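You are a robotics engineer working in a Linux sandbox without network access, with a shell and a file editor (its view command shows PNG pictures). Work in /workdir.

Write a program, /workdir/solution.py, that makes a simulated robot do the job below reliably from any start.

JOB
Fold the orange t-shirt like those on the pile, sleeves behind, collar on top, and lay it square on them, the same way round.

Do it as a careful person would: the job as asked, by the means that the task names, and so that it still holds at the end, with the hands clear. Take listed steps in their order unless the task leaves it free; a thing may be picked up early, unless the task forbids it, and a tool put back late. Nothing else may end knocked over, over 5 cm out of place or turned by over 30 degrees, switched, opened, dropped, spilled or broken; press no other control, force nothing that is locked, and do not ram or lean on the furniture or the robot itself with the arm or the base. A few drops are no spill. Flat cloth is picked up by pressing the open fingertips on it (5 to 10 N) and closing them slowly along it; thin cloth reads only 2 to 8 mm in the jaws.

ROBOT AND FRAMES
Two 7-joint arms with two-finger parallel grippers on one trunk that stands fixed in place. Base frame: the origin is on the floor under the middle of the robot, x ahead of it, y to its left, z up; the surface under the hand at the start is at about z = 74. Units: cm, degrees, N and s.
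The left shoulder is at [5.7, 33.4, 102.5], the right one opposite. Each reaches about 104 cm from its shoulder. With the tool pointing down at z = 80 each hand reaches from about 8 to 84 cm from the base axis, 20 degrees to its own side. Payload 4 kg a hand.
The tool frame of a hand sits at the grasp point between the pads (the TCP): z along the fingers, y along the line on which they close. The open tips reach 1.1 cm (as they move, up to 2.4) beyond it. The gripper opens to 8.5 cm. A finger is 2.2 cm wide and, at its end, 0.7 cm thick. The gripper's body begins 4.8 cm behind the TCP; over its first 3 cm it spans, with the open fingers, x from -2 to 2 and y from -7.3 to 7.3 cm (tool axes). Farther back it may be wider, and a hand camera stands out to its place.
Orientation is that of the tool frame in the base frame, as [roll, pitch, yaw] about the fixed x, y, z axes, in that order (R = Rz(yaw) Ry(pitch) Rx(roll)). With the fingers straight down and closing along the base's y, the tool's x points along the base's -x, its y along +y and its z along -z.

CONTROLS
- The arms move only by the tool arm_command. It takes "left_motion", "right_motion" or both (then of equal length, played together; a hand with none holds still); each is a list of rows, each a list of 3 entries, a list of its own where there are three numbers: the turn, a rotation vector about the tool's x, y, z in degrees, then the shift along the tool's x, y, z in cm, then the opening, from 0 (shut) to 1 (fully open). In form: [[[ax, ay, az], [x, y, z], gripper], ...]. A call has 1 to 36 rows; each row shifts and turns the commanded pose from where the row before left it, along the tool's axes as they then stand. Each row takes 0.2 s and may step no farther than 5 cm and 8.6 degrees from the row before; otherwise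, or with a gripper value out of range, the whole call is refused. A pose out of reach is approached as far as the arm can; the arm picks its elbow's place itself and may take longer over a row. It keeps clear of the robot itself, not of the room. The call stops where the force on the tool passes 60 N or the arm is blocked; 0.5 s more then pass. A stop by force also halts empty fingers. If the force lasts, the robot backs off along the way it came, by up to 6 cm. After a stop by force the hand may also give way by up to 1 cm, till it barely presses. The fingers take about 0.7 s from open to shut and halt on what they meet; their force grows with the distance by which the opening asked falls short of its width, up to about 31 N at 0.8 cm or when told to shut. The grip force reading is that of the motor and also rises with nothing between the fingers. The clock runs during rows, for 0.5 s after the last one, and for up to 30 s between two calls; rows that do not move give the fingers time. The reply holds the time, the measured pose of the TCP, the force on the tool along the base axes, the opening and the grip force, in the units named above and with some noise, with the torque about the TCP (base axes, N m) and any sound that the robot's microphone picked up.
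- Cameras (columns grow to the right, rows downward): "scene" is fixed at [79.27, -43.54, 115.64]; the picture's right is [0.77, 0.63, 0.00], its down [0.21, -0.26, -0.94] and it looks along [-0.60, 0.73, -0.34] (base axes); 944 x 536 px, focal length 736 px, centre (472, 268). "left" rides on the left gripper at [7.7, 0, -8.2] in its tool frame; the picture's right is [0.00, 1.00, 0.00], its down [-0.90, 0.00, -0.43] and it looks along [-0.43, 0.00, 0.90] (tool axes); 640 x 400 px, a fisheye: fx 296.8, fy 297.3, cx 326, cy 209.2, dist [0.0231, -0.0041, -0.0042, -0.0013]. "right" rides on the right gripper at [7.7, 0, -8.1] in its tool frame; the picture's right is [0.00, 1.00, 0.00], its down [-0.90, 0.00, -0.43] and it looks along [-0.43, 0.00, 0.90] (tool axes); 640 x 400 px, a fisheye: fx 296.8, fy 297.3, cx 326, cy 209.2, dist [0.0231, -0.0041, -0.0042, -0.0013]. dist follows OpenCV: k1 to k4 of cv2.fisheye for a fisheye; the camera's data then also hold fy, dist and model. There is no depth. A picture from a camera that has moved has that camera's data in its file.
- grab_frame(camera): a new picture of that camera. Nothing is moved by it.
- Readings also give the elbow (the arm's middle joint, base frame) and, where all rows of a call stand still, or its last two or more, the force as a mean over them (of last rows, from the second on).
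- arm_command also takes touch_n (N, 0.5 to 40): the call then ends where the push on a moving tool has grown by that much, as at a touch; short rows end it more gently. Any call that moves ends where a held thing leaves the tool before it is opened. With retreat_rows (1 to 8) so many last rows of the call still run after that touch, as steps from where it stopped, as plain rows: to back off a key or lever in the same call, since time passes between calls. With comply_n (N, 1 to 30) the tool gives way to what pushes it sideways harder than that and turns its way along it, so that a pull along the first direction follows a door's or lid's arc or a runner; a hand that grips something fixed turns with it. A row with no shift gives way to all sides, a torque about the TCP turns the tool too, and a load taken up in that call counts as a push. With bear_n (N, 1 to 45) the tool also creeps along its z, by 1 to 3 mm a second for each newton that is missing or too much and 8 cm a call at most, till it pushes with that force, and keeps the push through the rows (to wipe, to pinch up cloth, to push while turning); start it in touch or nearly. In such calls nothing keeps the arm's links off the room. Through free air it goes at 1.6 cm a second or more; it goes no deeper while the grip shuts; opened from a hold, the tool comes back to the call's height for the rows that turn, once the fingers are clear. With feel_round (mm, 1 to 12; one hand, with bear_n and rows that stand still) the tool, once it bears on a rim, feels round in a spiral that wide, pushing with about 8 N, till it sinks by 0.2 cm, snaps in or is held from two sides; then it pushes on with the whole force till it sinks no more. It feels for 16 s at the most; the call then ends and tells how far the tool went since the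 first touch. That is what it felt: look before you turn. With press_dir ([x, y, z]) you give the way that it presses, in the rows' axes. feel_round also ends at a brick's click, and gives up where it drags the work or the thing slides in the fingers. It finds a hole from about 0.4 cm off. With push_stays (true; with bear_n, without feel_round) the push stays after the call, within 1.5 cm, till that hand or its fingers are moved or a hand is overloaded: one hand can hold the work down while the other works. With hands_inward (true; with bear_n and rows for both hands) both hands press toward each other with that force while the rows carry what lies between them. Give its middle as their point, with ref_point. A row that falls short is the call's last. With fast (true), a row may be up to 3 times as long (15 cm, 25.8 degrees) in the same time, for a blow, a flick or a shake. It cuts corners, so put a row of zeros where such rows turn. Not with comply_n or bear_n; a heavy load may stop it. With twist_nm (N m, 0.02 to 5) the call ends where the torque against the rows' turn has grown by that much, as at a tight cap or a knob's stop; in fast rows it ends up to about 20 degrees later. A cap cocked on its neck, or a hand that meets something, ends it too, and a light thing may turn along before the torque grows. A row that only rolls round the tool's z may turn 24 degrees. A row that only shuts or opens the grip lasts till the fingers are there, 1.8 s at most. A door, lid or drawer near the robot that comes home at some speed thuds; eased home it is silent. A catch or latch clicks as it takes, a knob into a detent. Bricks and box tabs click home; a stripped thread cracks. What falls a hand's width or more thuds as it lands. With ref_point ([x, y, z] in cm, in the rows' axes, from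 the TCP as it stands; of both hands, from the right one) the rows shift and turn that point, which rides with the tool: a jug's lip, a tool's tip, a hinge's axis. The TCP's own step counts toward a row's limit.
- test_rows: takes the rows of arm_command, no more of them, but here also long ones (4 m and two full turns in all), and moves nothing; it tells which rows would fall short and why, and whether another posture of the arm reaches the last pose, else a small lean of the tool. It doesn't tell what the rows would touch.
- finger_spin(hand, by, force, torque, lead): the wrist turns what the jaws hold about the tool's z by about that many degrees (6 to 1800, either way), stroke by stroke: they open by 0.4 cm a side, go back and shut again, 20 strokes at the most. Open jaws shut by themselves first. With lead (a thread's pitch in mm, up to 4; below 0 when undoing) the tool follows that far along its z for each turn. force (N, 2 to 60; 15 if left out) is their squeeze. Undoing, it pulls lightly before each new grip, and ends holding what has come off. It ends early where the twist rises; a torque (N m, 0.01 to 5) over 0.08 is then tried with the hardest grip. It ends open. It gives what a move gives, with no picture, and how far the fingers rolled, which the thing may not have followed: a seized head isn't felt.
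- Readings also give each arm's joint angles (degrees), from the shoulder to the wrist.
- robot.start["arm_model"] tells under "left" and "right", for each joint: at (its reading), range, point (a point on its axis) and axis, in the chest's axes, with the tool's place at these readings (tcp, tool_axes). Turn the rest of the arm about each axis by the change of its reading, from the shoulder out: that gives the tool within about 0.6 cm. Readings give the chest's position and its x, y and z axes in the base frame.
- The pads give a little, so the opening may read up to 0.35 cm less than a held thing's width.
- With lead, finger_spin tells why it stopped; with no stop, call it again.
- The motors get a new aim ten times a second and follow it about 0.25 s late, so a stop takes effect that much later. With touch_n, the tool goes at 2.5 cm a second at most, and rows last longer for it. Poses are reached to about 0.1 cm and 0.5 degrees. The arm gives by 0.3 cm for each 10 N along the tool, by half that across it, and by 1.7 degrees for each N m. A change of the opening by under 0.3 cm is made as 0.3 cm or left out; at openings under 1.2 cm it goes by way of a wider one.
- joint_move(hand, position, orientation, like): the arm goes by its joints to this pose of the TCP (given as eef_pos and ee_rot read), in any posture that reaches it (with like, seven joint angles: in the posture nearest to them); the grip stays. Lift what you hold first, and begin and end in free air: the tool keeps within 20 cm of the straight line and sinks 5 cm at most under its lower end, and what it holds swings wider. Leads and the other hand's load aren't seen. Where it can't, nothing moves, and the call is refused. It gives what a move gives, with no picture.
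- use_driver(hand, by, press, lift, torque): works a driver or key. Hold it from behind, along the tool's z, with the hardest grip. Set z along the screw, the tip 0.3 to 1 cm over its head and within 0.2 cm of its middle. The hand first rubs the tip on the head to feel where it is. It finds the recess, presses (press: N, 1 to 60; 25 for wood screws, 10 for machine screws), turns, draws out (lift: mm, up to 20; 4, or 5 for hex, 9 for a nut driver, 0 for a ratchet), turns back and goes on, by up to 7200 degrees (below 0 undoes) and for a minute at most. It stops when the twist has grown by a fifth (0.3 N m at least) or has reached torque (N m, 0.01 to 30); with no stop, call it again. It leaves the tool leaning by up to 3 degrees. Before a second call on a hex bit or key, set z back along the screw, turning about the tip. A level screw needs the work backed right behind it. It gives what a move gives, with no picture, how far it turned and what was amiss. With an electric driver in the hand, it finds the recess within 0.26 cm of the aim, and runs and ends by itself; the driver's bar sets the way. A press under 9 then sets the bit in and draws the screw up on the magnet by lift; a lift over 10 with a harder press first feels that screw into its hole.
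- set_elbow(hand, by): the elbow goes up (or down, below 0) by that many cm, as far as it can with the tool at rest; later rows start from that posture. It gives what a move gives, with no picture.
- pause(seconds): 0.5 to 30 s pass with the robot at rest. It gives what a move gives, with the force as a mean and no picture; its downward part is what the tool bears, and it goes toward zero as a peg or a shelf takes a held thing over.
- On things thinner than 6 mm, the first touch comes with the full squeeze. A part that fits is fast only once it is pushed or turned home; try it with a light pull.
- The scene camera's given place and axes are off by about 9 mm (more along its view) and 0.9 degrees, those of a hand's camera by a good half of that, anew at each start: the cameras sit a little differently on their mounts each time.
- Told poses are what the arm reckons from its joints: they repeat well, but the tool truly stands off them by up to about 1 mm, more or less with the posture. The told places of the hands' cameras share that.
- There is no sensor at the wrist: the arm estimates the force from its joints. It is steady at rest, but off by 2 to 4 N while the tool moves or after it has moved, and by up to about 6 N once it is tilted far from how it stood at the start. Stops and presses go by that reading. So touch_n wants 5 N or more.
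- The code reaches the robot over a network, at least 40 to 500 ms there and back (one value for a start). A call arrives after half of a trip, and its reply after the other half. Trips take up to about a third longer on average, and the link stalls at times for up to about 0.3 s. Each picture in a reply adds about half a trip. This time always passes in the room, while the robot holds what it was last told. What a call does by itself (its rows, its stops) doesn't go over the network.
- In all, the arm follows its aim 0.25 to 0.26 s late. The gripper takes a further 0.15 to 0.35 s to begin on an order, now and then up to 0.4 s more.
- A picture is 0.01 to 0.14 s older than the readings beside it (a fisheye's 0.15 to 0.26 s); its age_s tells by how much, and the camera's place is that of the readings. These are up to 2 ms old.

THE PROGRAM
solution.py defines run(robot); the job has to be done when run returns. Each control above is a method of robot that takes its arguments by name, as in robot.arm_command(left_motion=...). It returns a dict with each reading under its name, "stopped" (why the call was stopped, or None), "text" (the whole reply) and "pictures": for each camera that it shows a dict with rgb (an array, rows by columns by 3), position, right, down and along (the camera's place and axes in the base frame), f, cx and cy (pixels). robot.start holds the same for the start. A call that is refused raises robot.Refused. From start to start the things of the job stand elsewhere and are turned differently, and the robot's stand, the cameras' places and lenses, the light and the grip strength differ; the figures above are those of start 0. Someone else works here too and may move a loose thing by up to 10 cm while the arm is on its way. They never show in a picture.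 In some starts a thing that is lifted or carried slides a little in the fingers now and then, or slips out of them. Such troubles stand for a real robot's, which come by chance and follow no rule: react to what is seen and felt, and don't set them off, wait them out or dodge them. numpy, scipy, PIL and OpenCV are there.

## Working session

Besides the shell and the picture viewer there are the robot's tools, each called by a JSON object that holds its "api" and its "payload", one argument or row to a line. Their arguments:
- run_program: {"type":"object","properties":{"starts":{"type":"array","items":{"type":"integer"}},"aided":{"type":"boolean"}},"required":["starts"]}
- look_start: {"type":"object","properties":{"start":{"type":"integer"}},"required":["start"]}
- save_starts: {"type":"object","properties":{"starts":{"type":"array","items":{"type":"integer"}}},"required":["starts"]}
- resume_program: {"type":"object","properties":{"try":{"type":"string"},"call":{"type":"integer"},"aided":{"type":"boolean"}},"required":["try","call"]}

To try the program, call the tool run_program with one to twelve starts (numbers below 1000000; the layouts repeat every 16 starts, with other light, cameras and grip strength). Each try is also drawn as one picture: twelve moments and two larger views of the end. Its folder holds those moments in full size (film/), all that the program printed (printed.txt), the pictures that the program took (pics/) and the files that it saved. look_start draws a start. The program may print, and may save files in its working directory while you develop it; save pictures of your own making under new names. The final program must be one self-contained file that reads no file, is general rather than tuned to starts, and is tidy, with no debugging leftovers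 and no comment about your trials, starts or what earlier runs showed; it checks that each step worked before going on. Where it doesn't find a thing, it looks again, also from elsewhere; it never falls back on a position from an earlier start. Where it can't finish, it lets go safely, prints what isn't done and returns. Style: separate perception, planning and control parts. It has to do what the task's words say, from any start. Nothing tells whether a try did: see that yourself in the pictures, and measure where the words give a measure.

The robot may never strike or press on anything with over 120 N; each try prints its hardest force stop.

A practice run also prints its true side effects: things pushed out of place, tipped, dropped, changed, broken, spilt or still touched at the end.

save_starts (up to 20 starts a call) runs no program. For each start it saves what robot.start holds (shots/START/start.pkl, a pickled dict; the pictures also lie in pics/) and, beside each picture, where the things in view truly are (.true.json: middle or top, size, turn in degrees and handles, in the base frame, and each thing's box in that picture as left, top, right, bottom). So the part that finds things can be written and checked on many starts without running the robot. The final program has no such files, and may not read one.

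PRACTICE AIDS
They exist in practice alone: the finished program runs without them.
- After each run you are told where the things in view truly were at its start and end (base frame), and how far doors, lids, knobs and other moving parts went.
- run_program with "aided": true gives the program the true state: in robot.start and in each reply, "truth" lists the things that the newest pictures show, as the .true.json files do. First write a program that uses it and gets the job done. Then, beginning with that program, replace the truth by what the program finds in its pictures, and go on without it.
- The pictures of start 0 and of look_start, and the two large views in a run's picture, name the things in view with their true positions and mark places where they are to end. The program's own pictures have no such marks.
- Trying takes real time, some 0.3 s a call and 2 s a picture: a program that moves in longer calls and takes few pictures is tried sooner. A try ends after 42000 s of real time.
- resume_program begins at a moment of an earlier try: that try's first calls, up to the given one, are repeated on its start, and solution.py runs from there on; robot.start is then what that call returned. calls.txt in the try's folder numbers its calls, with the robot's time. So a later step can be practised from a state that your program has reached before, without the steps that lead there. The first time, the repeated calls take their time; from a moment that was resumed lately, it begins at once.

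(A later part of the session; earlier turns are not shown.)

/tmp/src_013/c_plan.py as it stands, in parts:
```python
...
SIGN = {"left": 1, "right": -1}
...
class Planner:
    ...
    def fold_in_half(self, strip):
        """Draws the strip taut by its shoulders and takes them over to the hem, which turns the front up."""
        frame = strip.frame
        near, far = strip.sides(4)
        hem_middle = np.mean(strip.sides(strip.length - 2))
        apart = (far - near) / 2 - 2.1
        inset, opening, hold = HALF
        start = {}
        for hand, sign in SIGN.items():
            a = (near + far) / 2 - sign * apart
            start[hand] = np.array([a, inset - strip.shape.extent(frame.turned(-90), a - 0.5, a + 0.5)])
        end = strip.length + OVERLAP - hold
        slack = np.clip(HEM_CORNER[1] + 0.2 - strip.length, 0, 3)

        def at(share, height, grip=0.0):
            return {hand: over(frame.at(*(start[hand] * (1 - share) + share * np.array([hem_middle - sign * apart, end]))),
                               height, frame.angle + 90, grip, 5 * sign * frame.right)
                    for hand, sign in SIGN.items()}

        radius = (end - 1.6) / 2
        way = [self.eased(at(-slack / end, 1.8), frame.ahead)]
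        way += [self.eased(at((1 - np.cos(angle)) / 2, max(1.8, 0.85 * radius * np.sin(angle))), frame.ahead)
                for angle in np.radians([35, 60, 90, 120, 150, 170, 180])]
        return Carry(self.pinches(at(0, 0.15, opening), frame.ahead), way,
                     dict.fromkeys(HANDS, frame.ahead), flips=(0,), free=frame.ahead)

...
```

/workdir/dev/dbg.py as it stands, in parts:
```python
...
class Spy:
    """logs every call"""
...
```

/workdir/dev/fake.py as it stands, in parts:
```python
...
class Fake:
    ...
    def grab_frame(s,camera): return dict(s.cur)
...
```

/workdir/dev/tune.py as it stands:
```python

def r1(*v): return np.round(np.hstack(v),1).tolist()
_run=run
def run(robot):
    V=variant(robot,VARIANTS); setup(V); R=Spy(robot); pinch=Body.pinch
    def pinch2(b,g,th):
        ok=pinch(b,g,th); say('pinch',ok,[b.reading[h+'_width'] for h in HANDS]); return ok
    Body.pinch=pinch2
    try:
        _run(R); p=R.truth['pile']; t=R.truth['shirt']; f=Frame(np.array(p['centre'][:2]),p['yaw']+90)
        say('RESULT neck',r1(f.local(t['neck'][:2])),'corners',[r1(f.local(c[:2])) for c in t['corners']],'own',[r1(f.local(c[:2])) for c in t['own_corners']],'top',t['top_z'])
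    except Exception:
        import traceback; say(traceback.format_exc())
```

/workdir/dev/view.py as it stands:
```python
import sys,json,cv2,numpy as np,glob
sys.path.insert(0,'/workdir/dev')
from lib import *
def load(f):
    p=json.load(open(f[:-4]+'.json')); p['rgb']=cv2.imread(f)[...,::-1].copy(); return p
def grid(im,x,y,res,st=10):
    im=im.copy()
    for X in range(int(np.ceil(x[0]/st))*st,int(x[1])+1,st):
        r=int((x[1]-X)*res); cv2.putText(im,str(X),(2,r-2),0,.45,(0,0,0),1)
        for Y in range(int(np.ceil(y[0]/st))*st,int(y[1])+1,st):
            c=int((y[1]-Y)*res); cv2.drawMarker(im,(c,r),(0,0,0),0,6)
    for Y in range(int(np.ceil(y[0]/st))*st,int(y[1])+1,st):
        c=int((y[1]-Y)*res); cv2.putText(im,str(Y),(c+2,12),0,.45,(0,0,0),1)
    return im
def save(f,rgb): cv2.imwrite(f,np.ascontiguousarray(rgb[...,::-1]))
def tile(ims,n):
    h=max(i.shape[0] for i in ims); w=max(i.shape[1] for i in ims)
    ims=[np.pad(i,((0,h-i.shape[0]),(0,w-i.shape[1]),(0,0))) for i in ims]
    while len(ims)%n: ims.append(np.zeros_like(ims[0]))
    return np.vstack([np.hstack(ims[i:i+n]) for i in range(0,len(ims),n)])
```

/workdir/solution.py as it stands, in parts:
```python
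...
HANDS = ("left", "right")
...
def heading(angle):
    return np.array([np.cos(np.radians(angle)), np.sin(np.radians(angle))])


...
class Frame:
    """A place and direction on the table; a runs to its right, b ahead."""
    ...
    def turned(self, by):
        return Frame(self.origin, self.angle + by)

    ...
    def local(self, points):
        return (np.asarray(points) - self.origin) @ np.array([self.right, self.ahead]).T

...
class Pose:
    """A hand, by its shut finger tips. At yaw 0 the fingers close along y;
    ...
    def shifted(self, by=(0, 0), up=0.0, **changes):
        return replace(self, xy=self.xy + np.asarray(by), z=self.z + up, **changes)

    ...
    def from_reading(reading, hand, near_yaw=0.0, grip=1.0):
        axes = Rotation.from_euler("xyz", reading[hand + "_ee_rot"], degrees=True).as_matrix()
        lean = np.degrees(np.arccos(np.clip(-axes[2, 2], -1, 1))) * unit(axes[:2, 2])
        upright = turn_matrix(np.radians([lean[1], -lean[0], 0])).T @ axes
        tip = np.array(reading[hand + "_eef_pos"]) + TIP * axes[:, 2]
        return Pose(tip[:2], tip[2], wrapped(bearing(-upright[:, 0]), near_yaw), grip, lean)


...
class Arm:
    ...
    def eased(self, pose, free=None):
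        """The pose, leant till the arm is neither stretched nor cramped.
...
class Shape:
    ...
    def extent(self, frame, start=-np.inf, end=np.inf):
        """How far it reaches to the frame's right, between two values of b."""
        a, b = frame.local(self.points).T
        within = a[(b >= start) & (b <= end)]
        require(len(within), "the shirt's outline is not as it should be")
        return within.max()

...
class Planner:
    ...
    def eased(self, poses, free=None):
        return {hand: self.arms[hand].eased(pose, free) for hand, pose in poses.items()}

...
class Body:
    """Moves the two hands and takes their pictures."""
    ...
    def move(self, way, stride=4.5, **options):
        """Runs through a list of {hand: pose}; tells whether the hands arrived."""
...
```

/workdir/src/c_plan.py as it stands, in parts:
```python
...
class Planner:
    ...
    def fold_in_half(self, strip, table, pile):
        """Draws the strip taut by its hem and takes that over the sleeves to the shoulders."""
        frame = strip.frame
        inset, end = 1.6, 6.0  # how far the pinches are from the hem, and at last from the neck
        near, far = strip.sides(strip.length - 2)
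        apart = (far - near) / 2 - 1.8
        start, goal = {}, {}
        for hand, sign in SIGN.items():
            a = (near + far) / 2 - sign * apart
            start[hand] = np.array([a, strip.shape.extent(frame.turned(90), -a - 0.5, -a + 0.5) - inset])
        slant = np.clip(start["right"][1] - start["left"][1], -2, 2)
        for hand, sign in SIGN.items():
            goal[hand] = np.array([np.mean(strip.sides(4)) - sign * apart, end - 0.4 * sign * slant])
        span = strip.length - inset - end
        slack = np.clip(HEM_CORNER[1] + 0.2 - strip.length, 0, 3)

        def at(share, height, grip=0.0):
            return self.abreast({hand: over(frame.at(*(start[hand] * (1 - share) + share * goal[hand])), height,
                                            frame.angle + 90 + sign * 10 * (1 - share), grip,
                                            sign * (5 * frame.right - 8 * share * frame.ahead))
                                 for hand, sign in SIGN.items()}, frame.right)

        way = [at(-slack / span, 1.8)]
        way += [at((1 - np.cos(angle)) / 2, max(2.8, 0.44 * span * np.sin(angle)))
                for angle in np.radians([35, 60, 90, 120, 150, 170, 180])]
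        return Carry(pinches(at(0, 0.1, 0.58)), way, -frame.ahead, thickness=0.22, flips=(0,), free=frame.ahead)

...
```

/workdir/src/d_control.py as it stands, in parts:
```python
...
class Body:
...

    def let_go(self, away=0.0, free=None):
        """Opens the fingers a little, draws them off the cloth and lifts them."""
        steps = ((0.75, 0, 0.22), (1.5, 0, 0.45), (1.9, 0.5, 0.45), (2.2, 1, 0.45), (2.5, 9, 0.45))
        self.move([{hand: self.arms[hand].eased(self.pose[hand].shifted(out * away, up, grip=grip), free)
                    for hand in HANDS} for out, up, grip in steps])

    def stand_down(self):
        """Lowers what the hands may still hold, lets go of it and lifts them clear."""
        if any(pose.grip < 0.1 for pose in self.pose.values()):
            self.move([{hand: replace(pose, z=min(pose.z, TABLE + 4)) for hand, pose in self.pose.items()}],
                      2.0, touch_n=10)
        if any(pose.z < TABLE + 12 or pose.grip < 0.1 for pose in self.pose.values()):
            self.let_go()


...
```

```bash
cd /workdir && cat dev/y1.py && cat dev/off.py && cat dev/tr.py && cat dev/tops.py && cat dev/fake2.py && ls runs/027_start6 runs/025_start1008 && ls shots
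```

```text
SUBS=[("np.array([np.mean(strip.sides(4)) - sign * apart, end - 0.4 * sign * slant])","np.array([start[hand][0] + DELTA, end - KEEP / 2 * sign * slant])")]
SETUP='''
def setup(V):
    global DELTA,KEEP
    DELTA,KEEP=[(0.2,.8),(1.0,.8),(0.2,.2),(1.0,.2)][(V+V//4)%4]; say('V',DELTA,KEEP)
'''
"""off.py RUN : offline perception on the pictures of a run of the final program; writes top_*.png and one line per start"""
import sys; sys.path.insert(0,'/workdir/dev')
from pv import *
from multiprocessing import Pool
def r1(*v): return str(np.round(np.hstack(v),1).tolist()).replace(' ','')
def save(d,tag,ph,z,c,hx,hy,k=1,lines=()):
    im=(S.TopView(ph,z).rgb*.85).clip(0,255).astype(np.uint8); o=px(np.array(c)+[hx,hy]).round()
    M=np.array([[k,0,-k*o[0]],[0,k,-k*o[1]]],float); im=cv2.warpAffine(im,M,(int(2*hy/S.CELL*k),int(2*hx/S.CELL*k)),flags=cv2.INTER_CUBIC)
    for L in lines: cv2.polylines(im,[((px(L)-o)*k).round().astype(np.int32)],True,(0,255,0),1)
    cv2.imwrite(f'/workdir/runs/{d}/top_{tag}.png',im[...,::-1])
def one(d):
    P=[p for p in photos(d) if not p.name.startswith('000')]; o=[d.split('start')[1],f'n{len(P)//2}']
    try:
        m=S.mount_errors(P[:6]); [p.remount(m[p.hand]) for p in P]; tb=S.find_table(P[:6]); pile=S.find_pile(P[:6],tb); c=S.workplace(tb,pile).at(0,20); g=lambda i:P[2*i:2*i+2]
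        save(d,'h',P[:6],74.8,c,27,32)
        if len(P)==24:
            for t,i in (('a',4),('b',6),('c',9)): save(d,t,g(i),74.8,c,27,32)
            a=S.find_sheet(g(4),tb,pile); b=S.find_strip(g(6),tb,pile); o+=['L',r1(a.length,b.length),'S',r1(b.sides(4),b.sides(40))]
        pile=S.find_pile(g(len(P)//2-4),tb); q=S.find_parcel(g(len(P)//2-3),tb,pile); o+=['P',r1(q.box.frame.angle+90,q.box.width,q.box.length)]
        save(d,'d',P[-2:],79.5,pile.frame.origin,16,16,2.5,[pile.corners]); f=S.find_pile(P[-2:],tb)
        o+=['F',r1(pile.frame.local(f.frame.origin),S.wrapped(f.frame.angle-pile.frame.angle),f.width-pile.width,f.length-pile.length,f.top-pile.top),'miss',r1(np.abs(pile.frame.local(f.corners)-pile.frame.local(pile.corners)).max())]
    except Exception as e: o.append(repr(e))
    return ' '.join(o)+' '+open(f'/workdir/runs/{d}/printed.txt').read().strip()[:200].replace('The shirt lies folded on the pile.','ok')
if __name__=='__main__':
    ds=sorted((os.path.basename(d) for d in glob.glob(f'/workdir/runs/{sys.argv[1]}_*')),key=lambda d:int(d.split('start')[1]))
    with Pool(4) as p: print('\n'.join(p.map(one,ds)))
import numpy as np
def rep(rows):
    for n,p,yaw,c,h1,h2,neck in rows:
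        a=np.radians(yaw+90); M=np.array([[np.sin(a),-np.cos(a)],[np.cos(a),np.sin(a)]]); f=lambda q:(M@(np.array(q)-p)).round(1).tolist()
        print(n,'centre',f(c),'neck',f(neck),'hem',f(h1),f(h2))
import sys; sys.path.insert(0,'/workdir/dev')
from view import *
import re,os
run,tag=sys.argv[1],sys.argv[2]; n=int(sys.argv[3]) if len(sys.argv)>3 else 4; w=int(sys.argv[4]) if len(sys.argv)>4 else 440
ds=sorted(glob.glob(f'/workdir/runs/{run}_*'),key=lambda d:int(re.search(r'start(\d+)',d).group(1)))
ims=[]
for i,d in enumerate(ds):
    for t in tag.split(','):
        f=glob.glob(d+f'/**/top_{t}.png',recursive=True)
        im=cv2.imread(f[0]) if f else np.zeros((100,100,3),np.uint8)
        im=cv2.resize(im,(w,int(w*im.shape[0]/im.shape[1])),interpolation=cv2.INTER_AREA); cv2.putText(im,f"{i}:s{re.search(r'start(.*)',d).group(1)} {t}",(25,18),0,.6,(0,0,255),2); ims.append(im)
cv2.imwrite('/tmp/a.png',tile(ims,n))
"""kinematic dry run of the whole job with synthetic outlines"""
import sys; sys.path.insert(0,'/workdir/dev')
from pv import *
from fake import Fake,things
OFF=[(0,0),(0,-5),(0,-5),(0,-5),(0,-15),(-5,5),(-5,-15),(-5,-10),(-5,-5),(-5,-5),(0,5),(5,-15),(-5,5),(5,-5),(0,-5),(0,0)]
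def poly(P):
    m=np.zeros(S.MAP_SHAPE,np.uint8); cv2.fillPoly(m,[px(P).round().astype(np.int32)],1); return S.Shape(m>0)
def one(n,v):
    th=things(n); p=([t for t in th if t['name']=='folded orange t-shirt' and t['centre'][2]>76]+[dict(centre=[75.9,-12.6,77.1],yaw=-68)])[0]; t=[t for t in th if t['name']=='orange t-shirt'][0]
    pile=S.Pile(S.Frame(np.array(p['centre'][:2]),p['yaw']+90),17.8,22.1,77.6); tb=S.Table(23+OFF[n][0],-24+OFF[n][1])
    N=np.array(t['neck'][:2]); C=np.array(t['own_corners'])[:,:2]; a=S.bearing(C[2]-N)-S.bearing([49.6-51.7,-20-5.7]); R=S.turn_matrix([0,0,np.radians(a)])[:2,:2]; g=lambda q:N+R@(np.array(q)-[51.7,5.7])
    R_=Fake(n,v); R_.start.setdefault('stopped',None); place=S.workplace(tb,pile); st={'k':0}
    top=[(9.6,1.2),(6.3,-.2),(5.4,-1.3),(0,0),(-5.4,-1.3),(-6.3,-.2),(-9.6,1.2)]
    def shirt(*a):
        k=st['k']; P={0:top+[(-9.6,21.6),(9.6,21.6)],1:top+[(-25.2,9.8),(-20.2,18.4),(-16.1,16.7),(-16.1,42.2),(9.6,42.2)],2:top+[(-9.6,42.2),(9.6,42.2)]}.get(k,top+[(-9.6,21.6),(9.6,21.6)])
        P=np.array(P)*[.93,1]; T=float(os.environ.get('TURN',0))
        return poly(S.Frame(place.at(1*(k>2),1),90+(T if k>2 else -T/3 if k==2 else 0)).at(*P.T) if k!=1 else place.at(*(P/[.93,1]).T))
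    S.Photo=lambda *a:None; S.TopView=lambda *a:None; S.mount_errors=lambda p:dict.fromkeys(S.HANDS,np.zeros(6)); S.find_table=lambda p:tb; S.find_pile=lambda *a:S.replace(pile,top=77.6+3*(st['k']>3)); S.has_moved=lambda *a:False
    S.find_shirt=shirt; S.find_heap=lambda *_:S.Heap(shirt(),S.Frame(g([49.9,12.1]),74.5+a),g([47.6,-20.6]))
    L=[]
    def pinch(b,g,th): L.append(str(b.robot.calls)+' '+' '.join(f"{np.round(q.lean).astype(int).tolist()}t{np.degrees(q.axes[2,1]):.0f}".replace(' ','') for q in g.values())); return PIN(b,g,0.1)
    def follow(b,c):
        ok=FOL(b,c); st['k']+=ok; return ok
    S.Body.pinch=pinch; S.Body.follow=follow; S.run(R_); print(n,place.origin.round(),' | '.join(L[1:]))
PIN,FOL=S.Body.pinch,S.Body.follow
if __name__=='__main__':
  for n in sys.argv[1:]:
    if n!='-v': one(int(n),'-v' in sys.argv)
runs/025_start1008:
calls.txt
film.png
printed.txt
solution.py
top_a.png
top_b.png
top_c.png
top_d.png
top_h.png

runs/027_start6:
calls.txt
film.png
log.txt
moves.txt
printed.txt
solution.py
0
1
10
100
11
116
12
13
132
14
148
15
164
180
2
20
3
36
4
5
52
6
68
7
8
84
9
```

```bash
cd /workdir && cat runs/027_start6/printed.txt | tail -30; cat runs/027_start6/log.txt | tail -40; cat runs/027_start6/calls.txt | cut -c1-200 | tail -40
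```

```text
Stopped, as the shirt does not lie square on the pile. Not done: lay it square on the pile.
V 1.0 0.2
pinch True [0.25, 0.22]
pinch True [0.22, 0.22]
pinch True [0.43, 0.36]
pinch True [0.72, 0.72]
RESULT neck [-2.8, 9.0] corners [[-8.9, -12.9], [9.4, -11.2], [6.2, 10.0], [-11.4, 7.0]] own [[-7.0, 6.0], [2.6, 8.0], [-5.9, 0.1], [3.0, 1.5]] top 81.3
41 116.9 s arm_command
42 117.4 s grab_frame
43 118.0 s grab_frame
44 124.1 s joint_move
45 129.8 s joint_move
46 133.3 s arm_command
47 134.7 s arm_command
48 135.1 s grab_frame
49 135.8 s grab_frame
50 138.1 s arm_command
51 145.2 s arm_command
52 150.1 s arm_command
53 152.6 s arm_command
54 155.3 s arm_command
55 156.8 s arm_command
56 157.2 s grab_frame
57 158.0 s grab_frame
58 160.9 s arm_command
59 162.2 s arm_command
60 162.7 s grab_frame
61 163.4 s grab_frame
62 165.8 s joint_move
63 167.6 s joint_move
64 170.6 s arm_command
65 172.0 s arm_command
66 172.4 s grab_frame
67 173.1 s grab_frame
68 175.3 s arm_command
69 178.2 s arm_command
70 187.1 s arm_command
71 191.2 s arm_command
72 193.6 s arm_command
73 196.7 s arm_command
74 198.0 s arm_command
75 198.5 s grab_frame
76 199.2 s grab_frame
77 201.2 s arm_command
78 202.7 s arm_command
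79 203.2 s grab_frame
80 203.9 s grab_frame
```

View /workdir/runs/027_start6/film.png

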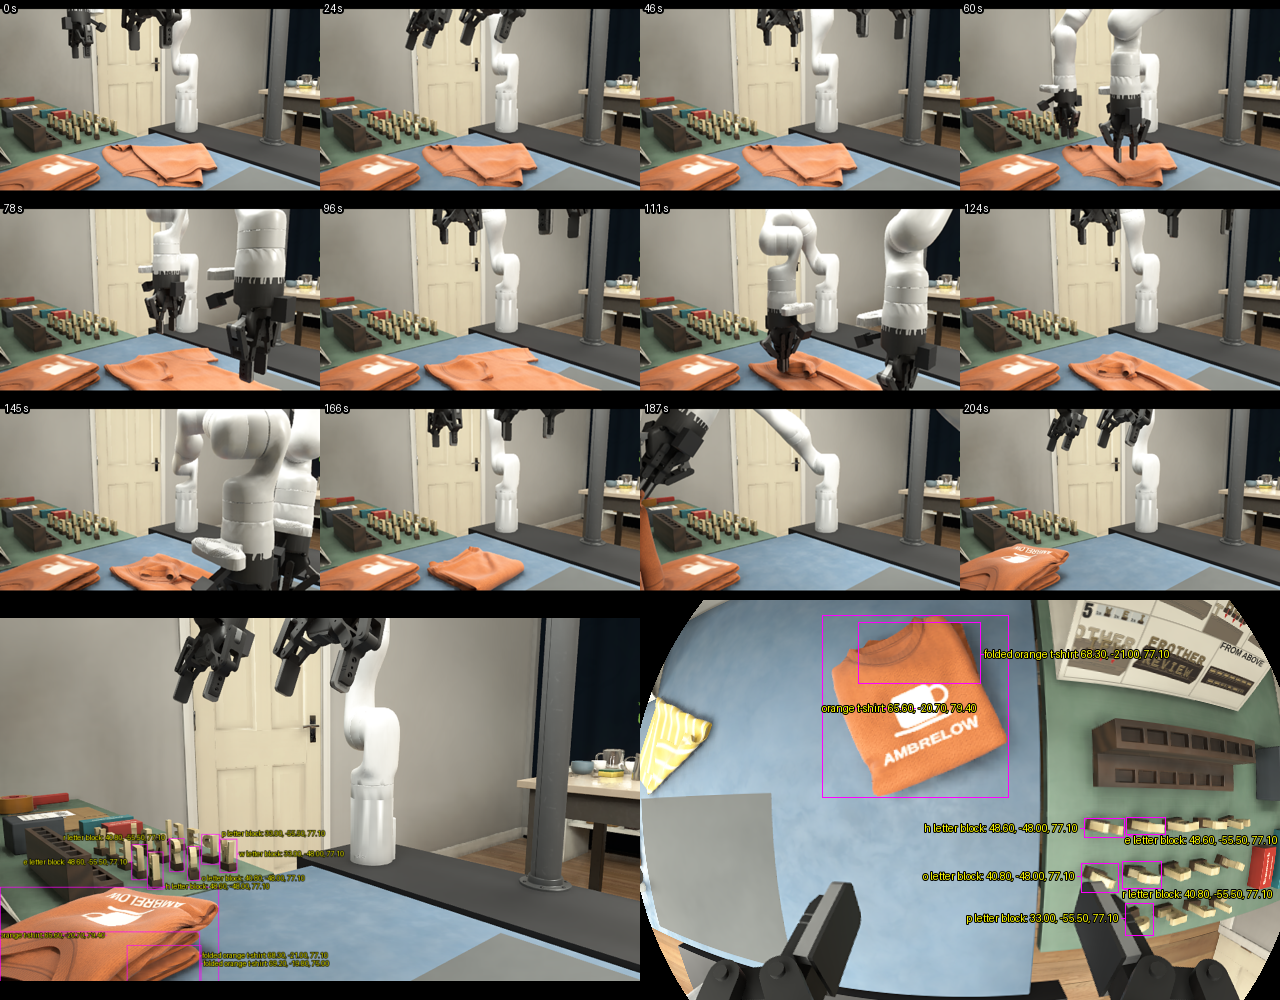

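```bash
cd /workdir && for d in runs/027_*; do echo $d $(grep -E "^V|RESULT" $d/log.txt | tr '\n' ' ') $(wc -l < $d/calls.txt); done; for d in runs/024_* runs/026_*; do echo $d $(grep -E "^V|RESULT" $d/log.txt | tr '\n' ' ' | cut -c1-150) $(wc -l < $d/calls.txt); done
```

```text
runs/027_start1 V 0.2 0.8 RESULT neck [-0.7, 10.4] corners [[7.9, -10.7], [8.4, 10.2], [-9.7, 10.1], [-8.4, -10.3]] own [[-4.3, 9.0], [4.7, 8.9], [-3.8, 4.6], [2.6, 2.7]] top 81.3 76
runs/027_start10 V 1.0 0.2 RESULT neck [-0.5, 10.3] corners [[8.5, -10.8], [8.6, 10.1], [-9.5, 9.4], [-7.8, -11.1]] own [[-3.9, 8.3], [7.4, 9.2], [-4.3, 4.3], [3.2, 2.6]] top 81.3 76
runs/027_start11 V 0.2 0.8 RESULT neck [0.1, 10.3] corners [[-8.2, -10.9], [7.8, -10.7], [10.0, 8.8], [-8.0, 10.3]] own [[-3.6, 8.1], [4.9, 8.1], [-3.6, 4.4], [2.7, 2.3]] top 81.5 76
runs/027_start12 V 0.2 0.2 RESULT neck [-0.3, 10.5] corners [[-8.5, -10.7], [8.9, -10.1], [9.7, 10.0], [-9.4, 9.8]] own [[-4.1, 7.2], [7.3, 9.5], [-3.7, 3.9], [4.2, 4.4]] top 81.8 76
runs/027_start13 V 1.0 0.2 RESULT neck [-1.5, 10.4] corners [[-8.1, -11.1], [9.0, -9.9], [9.3, 9.6], [-10.4, 9.3]] own [[-4.9, 7.7], [4.7, 8.7], [-3.8, 3.8], [0.2, 3.1]] top 81.5 76
runs/027_start14 V 0.2 0.8 RESULT neck [-1.3, 10.4] corners [[7.9, -10.4], [8.7, 10.1], [-10.2, 9.2], [-8.2, -11.2]] own [[-4.0, 7.6], [4.7, 8.0], [-4.8, 4.4], [3.4, 2.7]] top 81.7 76
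runs/027_start15 V 1.0 0.8 RESULT neck [-2.0, 10.0] corners [[8.9, -9.7], [9.8, 9.1], [-9.8, 9.2], [-8.1, -10.9]] own [[-3.4, 7.7], [9.8, 9.1], [-4.6, 3.6], [3.6, 2.9]] top 81.4 76
runs/027_start4 V 1.0 0.8 RESULT neck [0.2, 10.5] corners [[8.0, -11.1], [9.3, 9.7], [-9.0, 10.1], [-8.4, -11.3]] own [[-3.8, 7.3], [6.3, 6.7], [-4.2, 4.5], [4.3, 3.1]] top 81.6 76
runs/027_start5 V 0.2 0.2 RESULT neck [-0.3, 10.7] corners [[-9.3, -10.6], [8.1, -10.7], [9.7, 9.8], [-9.5, 10.0]] own [[-4.5, 7.6], [4.5, 8.9], [-4.3, 4.3], [4.0, 2.7]] top 81.5 76
runs/027_start6 V 1.0 0.2 RESULT neck [-2.8, 9.0] corners [[-8.9, -12.9], [9.4, -11.2], [6.2, 10.0], [-11.4, 7.0]] own [[-7.0, 6.0], [2.6, 8.0], [-5.9, 0.1], [3.0, 1.5]] top 81.3 80
runs/027_start8 V 1.0 0.8 RESULT neck [-0.4, 10.2] corners [[-8.7, -10.2], [9.0, -10.2], [8.6, 10.3], [-9.1, 9.4]] own [[-6.6, 9.3], [3.5, 8.5], [-4.0, 3.2], [4.2, 3.7]] top 81.7 76
runs/027_start9 V 0.2 0.2 RESULT neck [-0.5, 9.6] corners [[-8.9, -11.1], [9.0, -11.4], [8.7, 9.0], [-9.4, 8.7]] own [[-4.4, 7.7], [4.7, 7.2], [-4.7, 1.4], [4.0, 1.4]] top 81.6 76
runs/024_start0 V 0 1 (0, 1.8, 2.6, 2.2) RESULT pile err [-0.1, -0.3, 0.6] centre [0.2, -1.1] neck [0.2, 10.1] corners [[-8.3, -10.7], [8.8, -11.0], [9.3, 9.4], [-8.8 77
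runs/024_start1 V 1 1.9 (22, 1.5, 2.4, 2) RESULT pile err [-0.2, -0.1, 0.4] centre [-0.3, -0.6] neck [-0.7, 10.5] corners [[8.2, -10.4], [8.3, 10.1], [-9.7, 9.4], [-8 77
runs/024_start10 V 10 1 (40, 1.8, 2.4, 2) RESULT pile err [-0.1, -0.1, 0.6] centre [0.4, -0.7] neck [2.2, 10.1] corners [[8.5, -11.0], [10.8, 9.1], [-7.6, 10.1], [-8.8 77
runs/024_start12 V 11 1.9 (22, 1.5, 1.4, 2.4) RESULT pile err [-0.1, -0.1, 0.4] centre [-0.3, -2.0] neck [-0.3, 9.6] corners [[-8.8, -11.1], [9.1, -10.4], [7.8, 9.3], 77
runs/024_start2 V 2 1 (40, 1.8, 2.4, 2) RESULT pile err [-0.0, -0.1, 0.8] centre [-0.2, -0.6] neck [-0.3, 10.8] corners [[-8.2, -10.9], [8.0, -10.2], [8.7, 10.3], [-1 77
runs/024_start3 V 3 1.9 (22, 1.5, 1.4, 2.4) RESULT pile err [-0.1, -0.2, 0.7] centre [-0.2, -2.1] neck [0.3, 8.8] corners [[-7.9, -11.8], [8.1, -11.3], [9.3, 8.5], [- 77
runs/024_start4 V 4 1.9 (0, 1.8, 2.6, 2.2) RESULT pile err [0.2, 0.3, -1.7] centre [0.5, -1.0] neck [1.5, 10.5] corners [[8.0, -10.7], [10.2, 9.1], [-7.6, 10.3], [-8. 77
runs/024_start5 V 5 1 (22, 1.5, 2.4, 2) RESULT pile err [-0.2, -0.1, 0.2] centre [-0.3, -1.1] neck [-0.8, 10.7] corners [[-8.3, -10.4], [8.4, -9.3], [9.3, 10.0], [-9. 77
runs/024_start6 V 6 1.9 (40, 1.8, 2.4, 2) RESULT pile err [-0.2, -0.3, 0.9] centre [0.2, -1.2] neck [1.0, 10.3] corners [[-8.6, -10.3], [8.4, -10.7], [10.0, 8.5], [-8 77
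runs/024_start7 V 7 1 (22, 1.5, 1.4, 2.4) RESULT pile err [-0.2, -0.0, 0.8] centre [-0.2, -1.2] neck [-1.0, 9.9] corners [[8.1, -11.2], [8.1, 9.8], [-8.9, 9.8], [-8.1 77
runs/024_start8 V 8 1 (0, 1.8, 2.6, 2.2) RESULT pile err [-0.3, 0.3, 0.6] centre [0.3, -1.4] neck [1.1, 10.8] corners [[8.2, -10.9], [10.0, 9.2], [-8.0, 10.6], [-8.2, 77
runs/024_start9 V 9 1.9 (22, 1.5, 2.4, 2) RESULT pile err [-0.1, -0.2, 0.2] centre [0.0, -1.5] neck [0.5, 10.3] corners [[-8.1, -11.1], [7.9, -10.8], [9.5, 9.3], [-8. 77
runs/026_start0 89
runs/026_start1 89
runs/026_start10 55
runs/026_start11 162
runs/026_start2 89
runs/026_start3 89
runs/026_start4 89
runs/026_start5 94
runs/026_start6 94
runs/026_start7 69
runs/026_start8 94
runs/026_start9 80
```

```bash
cd /workdir && tail -16 runs/027_start5/calls.txt; wc runs/027_start6/moves.txt; tail -14 runs/027_start6/moves.txt | cut -c1-600; echo; tail -10 runs/027_start5/moves.txt | cut -c1-600; cat dev/mk2.py dev/wrap.py
```

```text
61 136.4 s grab_frame
62 138.0 s joint_move
63 140.1 s joint_move
64 142.8 s arm_command
65 143.8 s arm_command
66 143.9 s grab_frame
67 144.0 s grab_frame
68 145.7 s arm_command
69 148.2 s arm_command
70 156.0 s arm_command
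71 159.0 s arm_command
72 161.0 s arm_command
73 163.8 s arm_command
74 164.9 s arm_command
75 165.2 s grab_frame
76 165.3 s grab_frame
  54 1674 9697 runs/027_start6/moves.txt
59 arm_command 162.2 l:[43.1, 6.84, 109.47] F[-1.1, -0.7, 0.6] w8.5 q[26, 20, -13, 74, 4, 87, -39] r:[43.12, -23.2, 109.36] F[1.4, 0.1, 3.0] w8.53 q[0, 11, -19, 86, 4, 83, -18]
62 joint_move 165.8 l:[43.14, 6.85, 109.43] F[-0.4, -1.4, 0.5] w8.5 q[14, 23, -34, 73, 13, 88, -54] r:[43.12, -23.19, 109.36] F[1.4, -0.1, 2.9] w8.53 q[0, 11, -19, 86, 4, 83, -18]
63 joint_move 167.6 l:[43.13, 6.84, 109.44] F[-0.4, -1.3, 0.5] w8.5 q[14, 23, -34, 73, 13, 88, -54] r:[43.11, -23.14, 109.39] F[1.7, 1.1, 0.3] w8.53 q[7, 10, -10, 87, 2, 83, -9]
64 arm_command 170.6 l:[32.43, -1.67, 89.61] F[0.2, 0.2, 0.9] w8.5 q[36, 28, -30, 105, 28, 51, -89] r:[51.34, 0.89, 89.57] F[2.0, 1.6, 0.7] w8.53 q[30, 48, -10, 62, 4, 77, -31]
65 arm_command 172.0 l:[32.47, -1.69, 89.66] F[0.1, -0.6, 0.9] w8.5 q[36, 28, -30, 105, 28, 51, -89] r:[51.36, 0.84, 89.62] F[2.2, 2.1, 1.0] w8.53 q[30, 48, -10, 63, 4, 77, -31]
68 arm_command 175.3 l:[34.61, -1.41, 80.61] F[-0.8, -1.0, 0.3] w4.28 q[39, 38, -23, 108, 36, 38, -94] r:[49.23, 0.54, 80.6] F[0.8, 1.1, 0.8] w4.28 q[30, 51, -10, 74, 4, 62, -32]
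69 arm_command 178.2 l:[34.69, -1.67, 77.14] F[0.0, -2.2, 10.5] w0.72 q[41, 42, -21, 110, 41, 33, -98] r:[49.38, 0.63, 77.27] F[1.0, -0.3, 12.8] w0.72 q[31, 54, -10, 74, 4, 59, -32]
70 arm_command 187.1 l:[76.65, -10.25, 99.9] F[1.2, 0.4, 0.5] w0.65 q[29, 61, -36, 31, 54, 66, 22] r:[81.3, -24.5, 100.2] F[1.8, 1.5, 1.8] w0.61 q[3, 55, 6, 32, -19, 76, -72]
71 arm_command 191.2 l:[57.49, -16.24, 82.41] F[0.1, -0.1, 2.4] w0.65 q[37, 61, -34, 62, 57, 59, -8] r:[61.71, -30.4, 82.33] F[0.6, 1.4, 1.8] w0.61 q[-11, 39, -8, 102, -26, 24, -44]
72 arm_command 193.6 l:[53.88, -17.35, 91.33] F[0.3, 0.4, 1.0] w3.85 q[39, 54, -37, 60, 54, 68, -6] r:[58.13, -31.55, 91.36] F[1.2, 1.4, -0.4] w3.82 q[-12, 27, -6, 104, -24, 35, -48]
73 arm_command 196.7 l:[53.13, -7.83, 103.24] F[0.3, -0.3, 0.9] w8.53 q[35, 36, -28, 66, 36, 72, -65] r:[53.08, -33.82, 103.18] F[1.4, 1.5, -0.4] w8.53 q[-14, 10, -15, 104, 4, 45, -2]
74 arm_command 198.0 l:[53.13, -7.81, 103.23] F[0.3, -0.3, 0.9] w8.53 q[35, 36, -28, 66, 36, 72, -65] r:[53.1, -33.86, 103.16] F[1.4, 1.0, -0.4] w8.53 q[-14, 10, -14, 104, 4, 45, -2]
77 arm_command 201.2 l:[49.1, -1.76, 108.22] F[0.6, -0.6, 1.1] w8.53 q[28, 25, -32, 75, 33, 72, -63] r:[49.09, -27.78, 108.22] F[-0.8, 0.5, 1.7] w8.53 q[-8, 2, -18, 102, 6, 54, -12]
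78 arm_command 202.7 l:[49.11, -1.79, 108.21] F[0.3, -0.5, 1.2] w8.53 q[28, 25, -32, 75, 33, 72, -63] r:[49.1, -27.81, 108.19] F[-0.8, 0.6, 1.5] w8.53 q[-8, 3, -18, 102, 6, 54, -12]

63 joint_move 140.1 l:[43.84, 11.28, 109.35] F[-2.6, 0.2, -2.7] w8.51 q[22, 18, -10, 77, 3, 86, -36] r:[43.85, -18.68, 109.38] F[1.7, -1.6, 0.6] w8.51 q[13, 13, -11, 83, 3, 84, -19]
64 arm_command 142.8 l:[34.37, 4.13, 89.59] F[-2.5, 0.0, -0.8] w8.51 q[41, 22, -12, 112, 16, 44, -68] r:[52.72, 5.42, 89.58] F[-0.5, -1.7, 0.5] w8.51 q[33, 54, -10, 51, 3, 83, -36]
65 arm_command 143.8 l:[34.38, 4.12, 89.61] F[-2.6, -0.1, -0.9] w8.51 q[41, 22, -12, 112, 16, 44, -68] r:[52.72, 5.39, 89.6] F[-0.6, -1.7, 0.7] w8.51 q[33, 53, -10, 51, 3, 83, -36]
68 arm_command 145.7 l:[36.43, 4.26, 80.58] F[-1.0, 1.7, -0.8] w4.23 q[42, 33, -7, 116, 22, 29, -71] r:[50.6, 5.23, 80.59] F[0.7, -1.0, -0.3] w4.28 q[34, 56, -10, 63, 4, 68, -37]
69 arm_command 148.2 l:[36.58, 4.08, 77.18] F[-2.6, 1.9, 10.0] w0.92 q[45, 37, -4, 117, 24, 23, -73] r:[50.78, 5.37, 77.22] F[-0.2, -4.0, 10.4] w0.84 q[34, 59, -9, 64, 4, 64, -37]
70 arm_command 156.0 l:[79.15, 10.94, 100.65] F[-2.5, -0.3, -2.5] w0.67 q[13, 55, -23, 33, 26, 74, 42] r:[83.99, -2.43, 100.22] F[-0.9, -1.3, 0.0] w0.67 q[19, 57, 4, 33, -16, 57, -81]
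71 arm_command 159.0 l:[59.94, 3.08, 82.53] F[-0.4, 0.0, -1.6] w0.67 q[30, 44, -10, 90, 41, 34, 0] r:[65.35, -10.09, 82.59] F[-0.9, -0.4, 0.4] w0.67 q[15, 44, -2, 89, -19, 27, -68]
72 arm_command 161.0 l:[56.57, 1.61, 91.56] F[-2.8, 0.1, -3.0] w3.89 q[30, 35, -15, 89, 36, 45, 3] r:[61.94, -11.48, 91.52] F[-1.2, -1.6, 0.4] w3.89 q[14, 33, -2, 92, -16, 35, -72]
73 arm_command 163.8 l:[55.99, 12.88, 103.14] F[-2.1, 0.2, -1.9] w8.51 q[24, 19, -5, 90, 15, 52, -36] r:[56.03, -13.14, 103.28] F[0.6, -1.8, -1.8] w8.48 q[22, 19, -7, 91, 16, 52, -36]
74 arm_command 164.9 l:[55.99, 12.92, 103.17] F[-2.4, 0.8, -1.6] w8.51 q[24, 19, -5, 90, 15, 52, -36] r:[56.05, -13.16, 103.24] F[0.4, -1.8, -1.8] w8.48 q[22, 19, -7, 90, 16, 52, -36]
"""mk2.py variant.py starts... : a tuning build; variant.py gives SUBS (text replacements) and SETUP (source of setup(V))"""
import sys,pickle,glob
g={}; exec(open(sys.argv[1]).read(),g); T={}
for i,s in enumerate(sys.argv[2:]):
    P=pickle.load(open(f'/workdir/shots/{s}/start.pkl','rb'))['pictures']; T[str([float(v) for c in ('scene','left') for v in P[c]['position']])]=i
t=''.join(open(f).read() for f in sorted(glob.glob('/workdir/src/[a-d]_*.py')))
for a,b in g['SUBS']: assert t.count(a)==1,a; t=t.replace(a,b)
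open('/workdir/solution.py','w').write(t+open('/workdir/dev/dbg.py').read()+f'\nVARIANTS={T}\n'+g['SETUP']+open('/workdir/dev/tune.py').read())
def _px(p): return ((np.array([MAP_X,MAP_Y])-np.asarray(p)[...,:2])/CELL)[...,::-1]
def _save(tag,photos,z,c,hx,hy,k=1,lines=()):
    im=(TopView(photos,z).rgb*.85).clip(0,255).astype(np.uint8); o=_px(np.array(c)+[hx,hy]).round()
    M=np.array([[k,0,-k*o[0]],[0,k,-k*o[1]]],float); im=cv2.warpAffine(im,M,(int(2*hy/CELL*k),int(2*hx/CELL*k)),flags=cv2.INTER_CUBIC)
    for L in lines: cv2.polylines(im,[((_px(L)-o)*k).round().astype(np.int32)],True,(0,255,0),1)
    cv2.imwrite(f'top_{tag}.png',im[...,::-1])
def r1(*v): return np.round(np.hstack(v),1).tolist()
class Job2(Job):
    n=0
    def look(self,finder,centre,photos=()):
        keep=[]
        def f(ph,*a): keep[:]=ph; return finder(ph,*a)
        try: s=Job.look(self,f,centre,photos)
        finally:
            tag='habcefgijk'[self.n]; self.n+=1; _save(tag,keep,74.8,centre,27,32)
        if isinstance(s,Heap): say(tag,'heap',r1(s.hem.origin,s.hem.angle,s.sleeve),self.table,'pile',r1(self.pile.frame.origin,self.pile.frame.angle,self.pile.width,self.pile.length,self.pile_top))
        if isinstance(s,Flat): say(tag,'flat',r1(s.frame.origin,s.frame.angle),'len,rough',r1(s.length,s.roughness),'sides',r1(s.sides(4),s.sides(40)),'hem',r1(s.hem.angle-s.frame.angle-90),'area',round(s.shape.area))
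        if isinstance(s,Parcel): say(tag,'parcel',r1(s.box.frame.origin,s.box.frame.angle,s.box.width,s.box.length),'area',round(s.shape.area))
        self.body.robot.tr(tag); return s
_pinch=Body.pinch
def pinch2(self,g): ok=_pinch(self,g); say('pinch call',self.robot.n,[(self.width(h),self.reading[h+'_force'][2]) for h in HANDS],self.flip); return ok
Body.pinch=pinch2
_let=Body.let_go
def let2(self,*a):
    say('let go call',self.robot.n,[self.width(h) for h in HANDS]); _let(self,*a)
Body.let_go=let2
_moved=has_moved
def has_moved(*a):
    m=_moved(*a)
    if m: say('MOVED')
    return m
def finish(job):
    R=job.body.robot; _save('d',job.last,79.5,job.pile.frame.origin,16,16,2.5,[job.pile.corners]); R.grab_frame(camera='scene'); R.tr('end')
    try:
        b,z=find_pile(job.last,job.table); say('FINAL',r1(job.pile.frame.local(b.frame.origin),wrapped(b.frame.angle-job.pile.frame.angle),b.width-job.pile.width,b.length-job.pile.length,z-job.pile_top))
    except Trouble as e: say('FINAL',e)
    if 'shirt' in R.truth:
        p=R.truth['pile']; t=R.truth['shirt']; f=Frame(np.array(p['centre'][:2]),p['yaw']+90)
        say('RESULT pile err',r1(f.local(job.pile.frame.origin),wrapped(job.pile.frame.angle-f.angle)),'centre',r1(f.local(t['centre'][:2])),'neck',r1(f.local(t['neck'][:2])),'corners',[r1(f.local(c[:2])) for c in t['corners']],'own',[r1(f.local(c[:2]),c[2]) for c in t['own_corners']],'top',t['top_z'],'t',job.body.reading['t'])
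def run(robot):
    try:
        setup(variant(robot,VARIANTS)); job=Job2(Spy(robot)); job.do(); finish(job)
    except Exception:
        import traceback; say(traceback.format_exc())
```

```bash
cd /workdir && cat dev/dbg.py dev/tune.py && cat dev/r3.py | head -40
```

```text
import re, time, json, pickle
T0=time.time(); FAKE=False
def say(*a):
    with open('log.txt','a') as f: print(*a,file=f)
def extra(r): return [l[:200] for l in r['text'].split('\n') if not re.match(r'(t|(left|right)_[a-z_ ]+|chest [a-z]+):|(left|right) joints allow',l)]
class Spy:
    """logs every call"""
    def __init__(s,r): s.r=r; s.start=r.start; s.Refused=r.Refused; s.truth={}; s.n=0; s.note(r.start)
    def note(s,r):
        for t in r.get('truth',[]) or []:
            if t['name']=='orange t-shirt': s.truth['shirt']=t
            if t['name']=='folded orange t-shirt' and t['centre'][2]>76: s.truth['pile']=t
    def __getattr__(s,n):
        f=getattr(s.r,n)
        def g(**k):
            try: r=f(**k)
            except s.Refused as e: say('REFUSED',n,e); raise
            s.n+=1; s.note(r)
            if n!='grab_frame' and 'left_eef_pos' in r:
                with open('moves.txt','a') as o: print(s.n,n,r['t'],*[f"{h[0]}:{r[h+'_eef_pos']} F{r[h+'_force']} w{r[h+'_width']} q{[round(v) for v in r[h+'_joint angles']]}" for h in HANDS],file=o)
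                if extra(r) or r['stopped']: say('NOTE',s.n,n,r['t'],r['stopped'],extra(r))
            return r
        return g
    def tr(s,tag):
        if FAKE or 'shirt' not in s.truth: return
        t=s.truth['shirt']; say(tag,'call',s.n,'TRUTH',t['own_corners'],'neck',t['neck'],'top',t['top_z'],'real',round(time.time()-T0))
def variant(robot,table):
    key=str([float(v) for c in ('scene','left') for v in robot.start['pictures'][c]['position']])
    return table.get(key,0)

def r1(*v): return np.round(np.hstack(v),1).tolist()
_run=run
def run(robot):
    V=variant(robot,VARIANTS); setup(V); R=Spy(robot); pinch=Body.pinch
    def pinch2(b,g,th):
        ok=pinch(b,g,th); say('pinch',ok,[b.reading[h+'_width'] for h in HANDS]); return ok
    Body.pinch=pinch2
    try:
        _run(R); p=R.truth['pile']; t=R.truth['shirt']; f=Frame(np.array(p['centre'][:2]),p['yaw']+90)
        say('RESULT neck',r1(f.local(t['neck'][:2])),'corners',[r1(f.local(c[:2])) for c in t['corners']],'own',[r1(f.local(c[:2])) for c in t['own_corners']],'top',t['top_z'])
    except Exception:
        import traceback; say(traceback.format_exc())
P=(2.2,.75,0,0,0)
def setup(V): pass
def run(robot):
  try:
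    global STACK,DRAPE
    inset,opening,shift,dz,spread=P
    STACK=(inset,opening,2.6); DRAPE=lambda L:[(L-2,L+1.5),(L+2.5,L+1),(L+1,L-1.5),(L-3,L-3.5),(L-9,14.5),(7,9),(3.5,4.5)]
    R=Spy(robot); job=Job2(R); b=job.body
    c=job.planner.stack(Parcel(None,Box(Frame(np.array([42.9,-4.2]),-85.9),19.9,22.3)),Box(Frame(np.array([68.1,-21.1]),16.9),18,21.9),77.6)
    for h in HANDS: b.pose[h]=Pose.from_reading(robot.start,h,c.grips[h].yaw,1)
    g={h:p.shifted(up=dz) for h,p in c.grips.items()}
    b.go([{h:p.shifted(up=4) for h,p in g.items()}]*3)
    if shift: b.go([g,g]+[{h:p.shifted([0,-shift*k/4],grip=opening*(1-k/4)) for h,p in g.items()} for k in (1,2,3,4,4,4,4)],2)
    else: b.go([g,g,{h:p.shifted(grip=0) for h,p in g.items()}],2)
    say(P,[(b.width(h),b.reading[h+'_force'][2]) for h in HANDS])
    way=[{h:w[h].shifted(spread*s*unit(w['left'].xy-w['right'].xy)*(0<i<11)) for h,s in SIGN.items()} for i,w in enumerate(c.way)]
    for i,j in ((0,4),(4,12)):
        b.move(way[i:j]+[way[j-1]],c.stride); R.grab_frame(camera='scene'); t=R.truth['shirt']
        m=(b.pose['left'].tip+b.pose['right'].tip)/2; f=Frame(m[:2],b.pose['left'].yaw-90)
        say(i,[r1(f.local(p[:2]),p[2]-m[2]) for p in t['own_corners']+[t['neck']]])
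    b.let_go(c.away,c.free)
  except Exception:
    import traceback; say(traceback.format_exc())
```

```bash
cd /workdir && cp solution.py dev/final_before_028.py && cat > dev/r4.py <<'E'

def r1(*v): return np.round(np.hstack(v),1).tolist()
def run(robot):
  try:
    R=Spy(robot); b=Body(R); ahead=heading(16.6)
    for h in HANDS: b.pose[h]=Pose.from_reading(robot.start,h,106,0)
    def show(tag,cams=('scene',)):
        for c in cams: R.grab_frame(camera=c)
        t=R.truth['shirt']; f=Frame(np.array([68.3,-21.0]),16)
        print(tag,'neck',r1(f.local(t['neck'][:2])),'corners',[r1(f.local(c[:2])) for c in t['corners']],'own',[r1(f.local(c[:2])) for c in t['own_corners']],'top',t['top_z'])
    print(b.pose)
    show('held',('scene','left','right'))
    P=dict(b.pose)
    for out,up,grip in ((0.75, 0, 0.22), (1.5, 0, 0.45), (1.9, 0.5, 0.45), (2.2, 1, 0.45), (2.5, 9, 0.45)):
        b.move([{h: b.arms[h].eased(P[h].shifted(-1.5*out*ahead, up, grip=grip), ahead) for h in HANDS}])
        show((out,up,grip))
  except Exception:
    import traceback; print(traceback.format_exc())
E
cat src/[a-d]_*.py dev/dbg.py dev/r4.py > solution.py
```

```text
(no output)
```

{"api": "resume_program", "payload": {
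  "try": "027_start6",
  "call": 71,
  "aided": true
}}

```text
start 6: the program ran to its end; ended at 204 s after 13 calls; force stops 0; side effects: none; picture: runs/028_start6/film.png
truly, at the start (base frame, cm): orange t-shirt middle [35.7, -12.6, 74.9], its own corners (two of the hem, then the upper outer ends) [[38.5, -10.8, 74.8], [45.6, -2.5, 75.5], [45.4, -34.4, 74.1], [45.3, -5.2, 74.8]], the middle of its top edge [47.8, -8.7, 74.2], 46% lying open; h letter block middle [48.6, -48.0, 77.1], turned -99.0 degrees; o letter block middle [40.8, -48.0, 77.1], turned -109.0 degrees; e letter block middle [48.6, -55.5, 77.1], turned -95.0 degrees; r letter block middle [40.8, -55.5, 77.1], turned 83.0 degrees; w letter block middle [33.0, -48.0, 77.1], turned -88.0 degrees; p letter block middle [33.0, -55.5, 77.1], turned -75.0 degrees; e letter block middle [48.6, -63.0, 77.1], turned -83.0 degrees; r letter block middle [40.8, -63.0, 77.1], turned -82.0 degrees; stepped sign base middle [59.0, -63.0, 78.1], turned -90.0 degrees; e letter block middle [33.0, -63.0, 77.1], turned 96.0 degrees; t letter block middle [48.6, -70.5, 77.1], turned -92.0 degrees; folded orange t-shirt middle [68.3, -21.0, 77.1], turned -74.0 degrees; folded orange t-shirt middle [69.2, -19.8, 75.0], turned -76.0 degrees; leaflet middle [80.9, -63.0, 87.3], turned -90.0 degrees
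truly, at the end (base frame, cm): orange t-shirt middle [66.7, -20.9, 79.4], its own corners (two of the hem, then the upper outer ends) [[73.5, -13.2, 78.9], [77.7, -22.0, 78.8], [68.2, -15.6, 80.9], [71.6, -24.0, 79.3]], the middle of its top edge [77.5, -16.6, 78.3], 28% lying open; folded orange t-shirt middle [68.2, -21.0, 77.1], turned -74.0 degrees; folded orange t-shirt middle [69.2, -19.8, 75.0], turned -76.0 degrees; h letter block middle [48.6, -48.0, 77.1], turned -99.0 degrees; o letter block middle [40.8, -48.0, 77.1], turned -109.0 degrees; e letter block middle [48.6, -55.5, 77.1], turned -95.0 degrees; r letter block middle [40.8, -55.5, 77.1], turned 83.0 degrees; w letter block middle [33.0, -48.0, 77.1], turned -88.0 degrees; stepped sign base middle [59.0, -63.0, 78.1], turned -90.0 degrees; e letter block middle [48.6, -63.0, 77.1], turned -83.0 degrees; p letter block middle [33.0, -55.5, 77.1], turned -75.0 degrees; r letter block middle [40.8, -63.0, 77.1], turned -82.0 degrees; leaflet middle [80.9, -63.0, 87.3], turned -90.0 degrees; t letter block middle [48.6, -70.5, 77.1], turned -92.0 degrees; e letter block middle [33.0, -63.0, 77.1], turned 96.0 degrees
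{'left': Pose(xy=array([ 58.41847809, -16.29280265]), z=np.float64(80.21172674653043), yaw=106.78493888610183, grip=0, lean=array([23.02085826, -1.29524837])), 'right': Pose(xy=array([ 62.45500544, -29.83199502]), z=np.float64(80.12379576433247), yaw=106.78864899876828, grip=0, lean=array([18.52580642, 13.93731724]))}
held neck [-1.3, 10.7] corners [[-9.4, -8.9], [9.1, -8.9], [7.8, 10.9], [-10.1, 9.4]] own [[-5.9, 7.8], [3.8, 9.1], [-5.1, 2.0], [3.9, 2.7]] top 82.2
(0.75, 0, 0.22) neck [-1.7, 10.1] corners [[-9.1, -10.2], [9.3, -10.0], [7.4, 10.5], [-10.4, 8.7]] own [[-6.1, 7.1], [3.6, 8.8], [-5.2, 1.4], [3.8, 2.3]] top 81.9
(1.5, 0, 0.45) neck [-1.7, 10.1] corners [[-9.0, -11.4], [9.3, -10.7], [7.4, 10.5], [-10.4, 8.7]] own [[-6.1, 7.1], [3.6, 8.8], [-5.2, 1.4], [3.8, 2.3]] top 81.5
(1.9, 0.5, 0.45) neck [-1.7, 10.1] corners [[-9.0, -11.5], [9.3, -10.7], [7.4, 10.5], [-10.4, 8.7]] own [[-6.1, 7.1], [3.6, 8.8], [-5.2, 1.4], [3.8, 2.3]] top 81.5
(2.2, 1, 0.45) neck [-1.7, 10.1] corners [[-9.0, -11.5], [9.3, -10.7], [7.4, 10.5], [-10.4, 8.7]] own [[-6.1, 7.1], [3.6, 8.8], [-5.2, 1.4], [3.8, 2.3]] top 81.5
(2.5, 9, 0.45) neck [-1.7, 10.1] corners [[-9.0, -11.5], [9.3, -10.7], [7.4, 10.5], [-10.4, 8.7]] own [[-6.1, 7.1], [3.6, 8.8], [-5.2, 1.4], [3.8, 2.3]] top 81.5
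```

```bash
cd /workdir && python3 - <<'E'
import re
p='src/d_control.py'; t=open(p).read()
old=t[t.index("    def let_go("):t.index("    def stand_down(")]
new='''    def let_go(self, away=0.0, free=None):
        """Opens the fingers a little where they are, then draws them off the cloth and lifts them."""
        loose = {hand: pose.shifted(grip=max(pose.grip, 0.15)) for hand, pose in self.pose.items()}
        steps = ((0.75, 0, 0.3), (1.5, 0, 0.45), (1.9, 0.5, 0.45), (2.2, 1, 0.45), (2.5, 9, 0.45))
        self.move([loose] + [{hand: self.arms[hand].eased(loose[hand].shifted(out * away, up, grip=grip), free)
                              for hand in HANDS} for out, up, grip in steps])

'''
open(p,'w').write(t.replace(old,new))
p='src/c_plan.py'; t=open(p).read()
old=t[t.index("        start, goal = {}, {}"):t.index("        span = strip.length")]
new='''        start = {}
        for hand, sign in SIGN.items():
            a = (near + far) / 2 - sign * apart
            start[hand] = np.array([a, strip.shape.extent(frame.turned(90), -a - 0.5, -a + 0.5) - inset])
        slant = np.clip(start["right"][1] - start["left"][1], -2, 2)
        goal = {hand: np.array([start[hand][0], end - 0.15 * sign * slant]) for hand, sign in SIGN.items()}
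'''
open(p,'w').write(t.replace(old,new))
t=open('dev/r4.py').read()
a=t.index("    P=dict(b.pose)"); b=t.index("  except")
open('dev/r5.py','w').write(t[:a].replace("    print(b.pose)\n","").replace(",('scene','left','right'))",")")+"    b.let_go(-1.5*ahead,ahead); show('end')\n"+t[b:])
E
cat src/[a-d]_*.py dev/dbg.py dev/r5.py > solution.py
```

```text
(no output)
```

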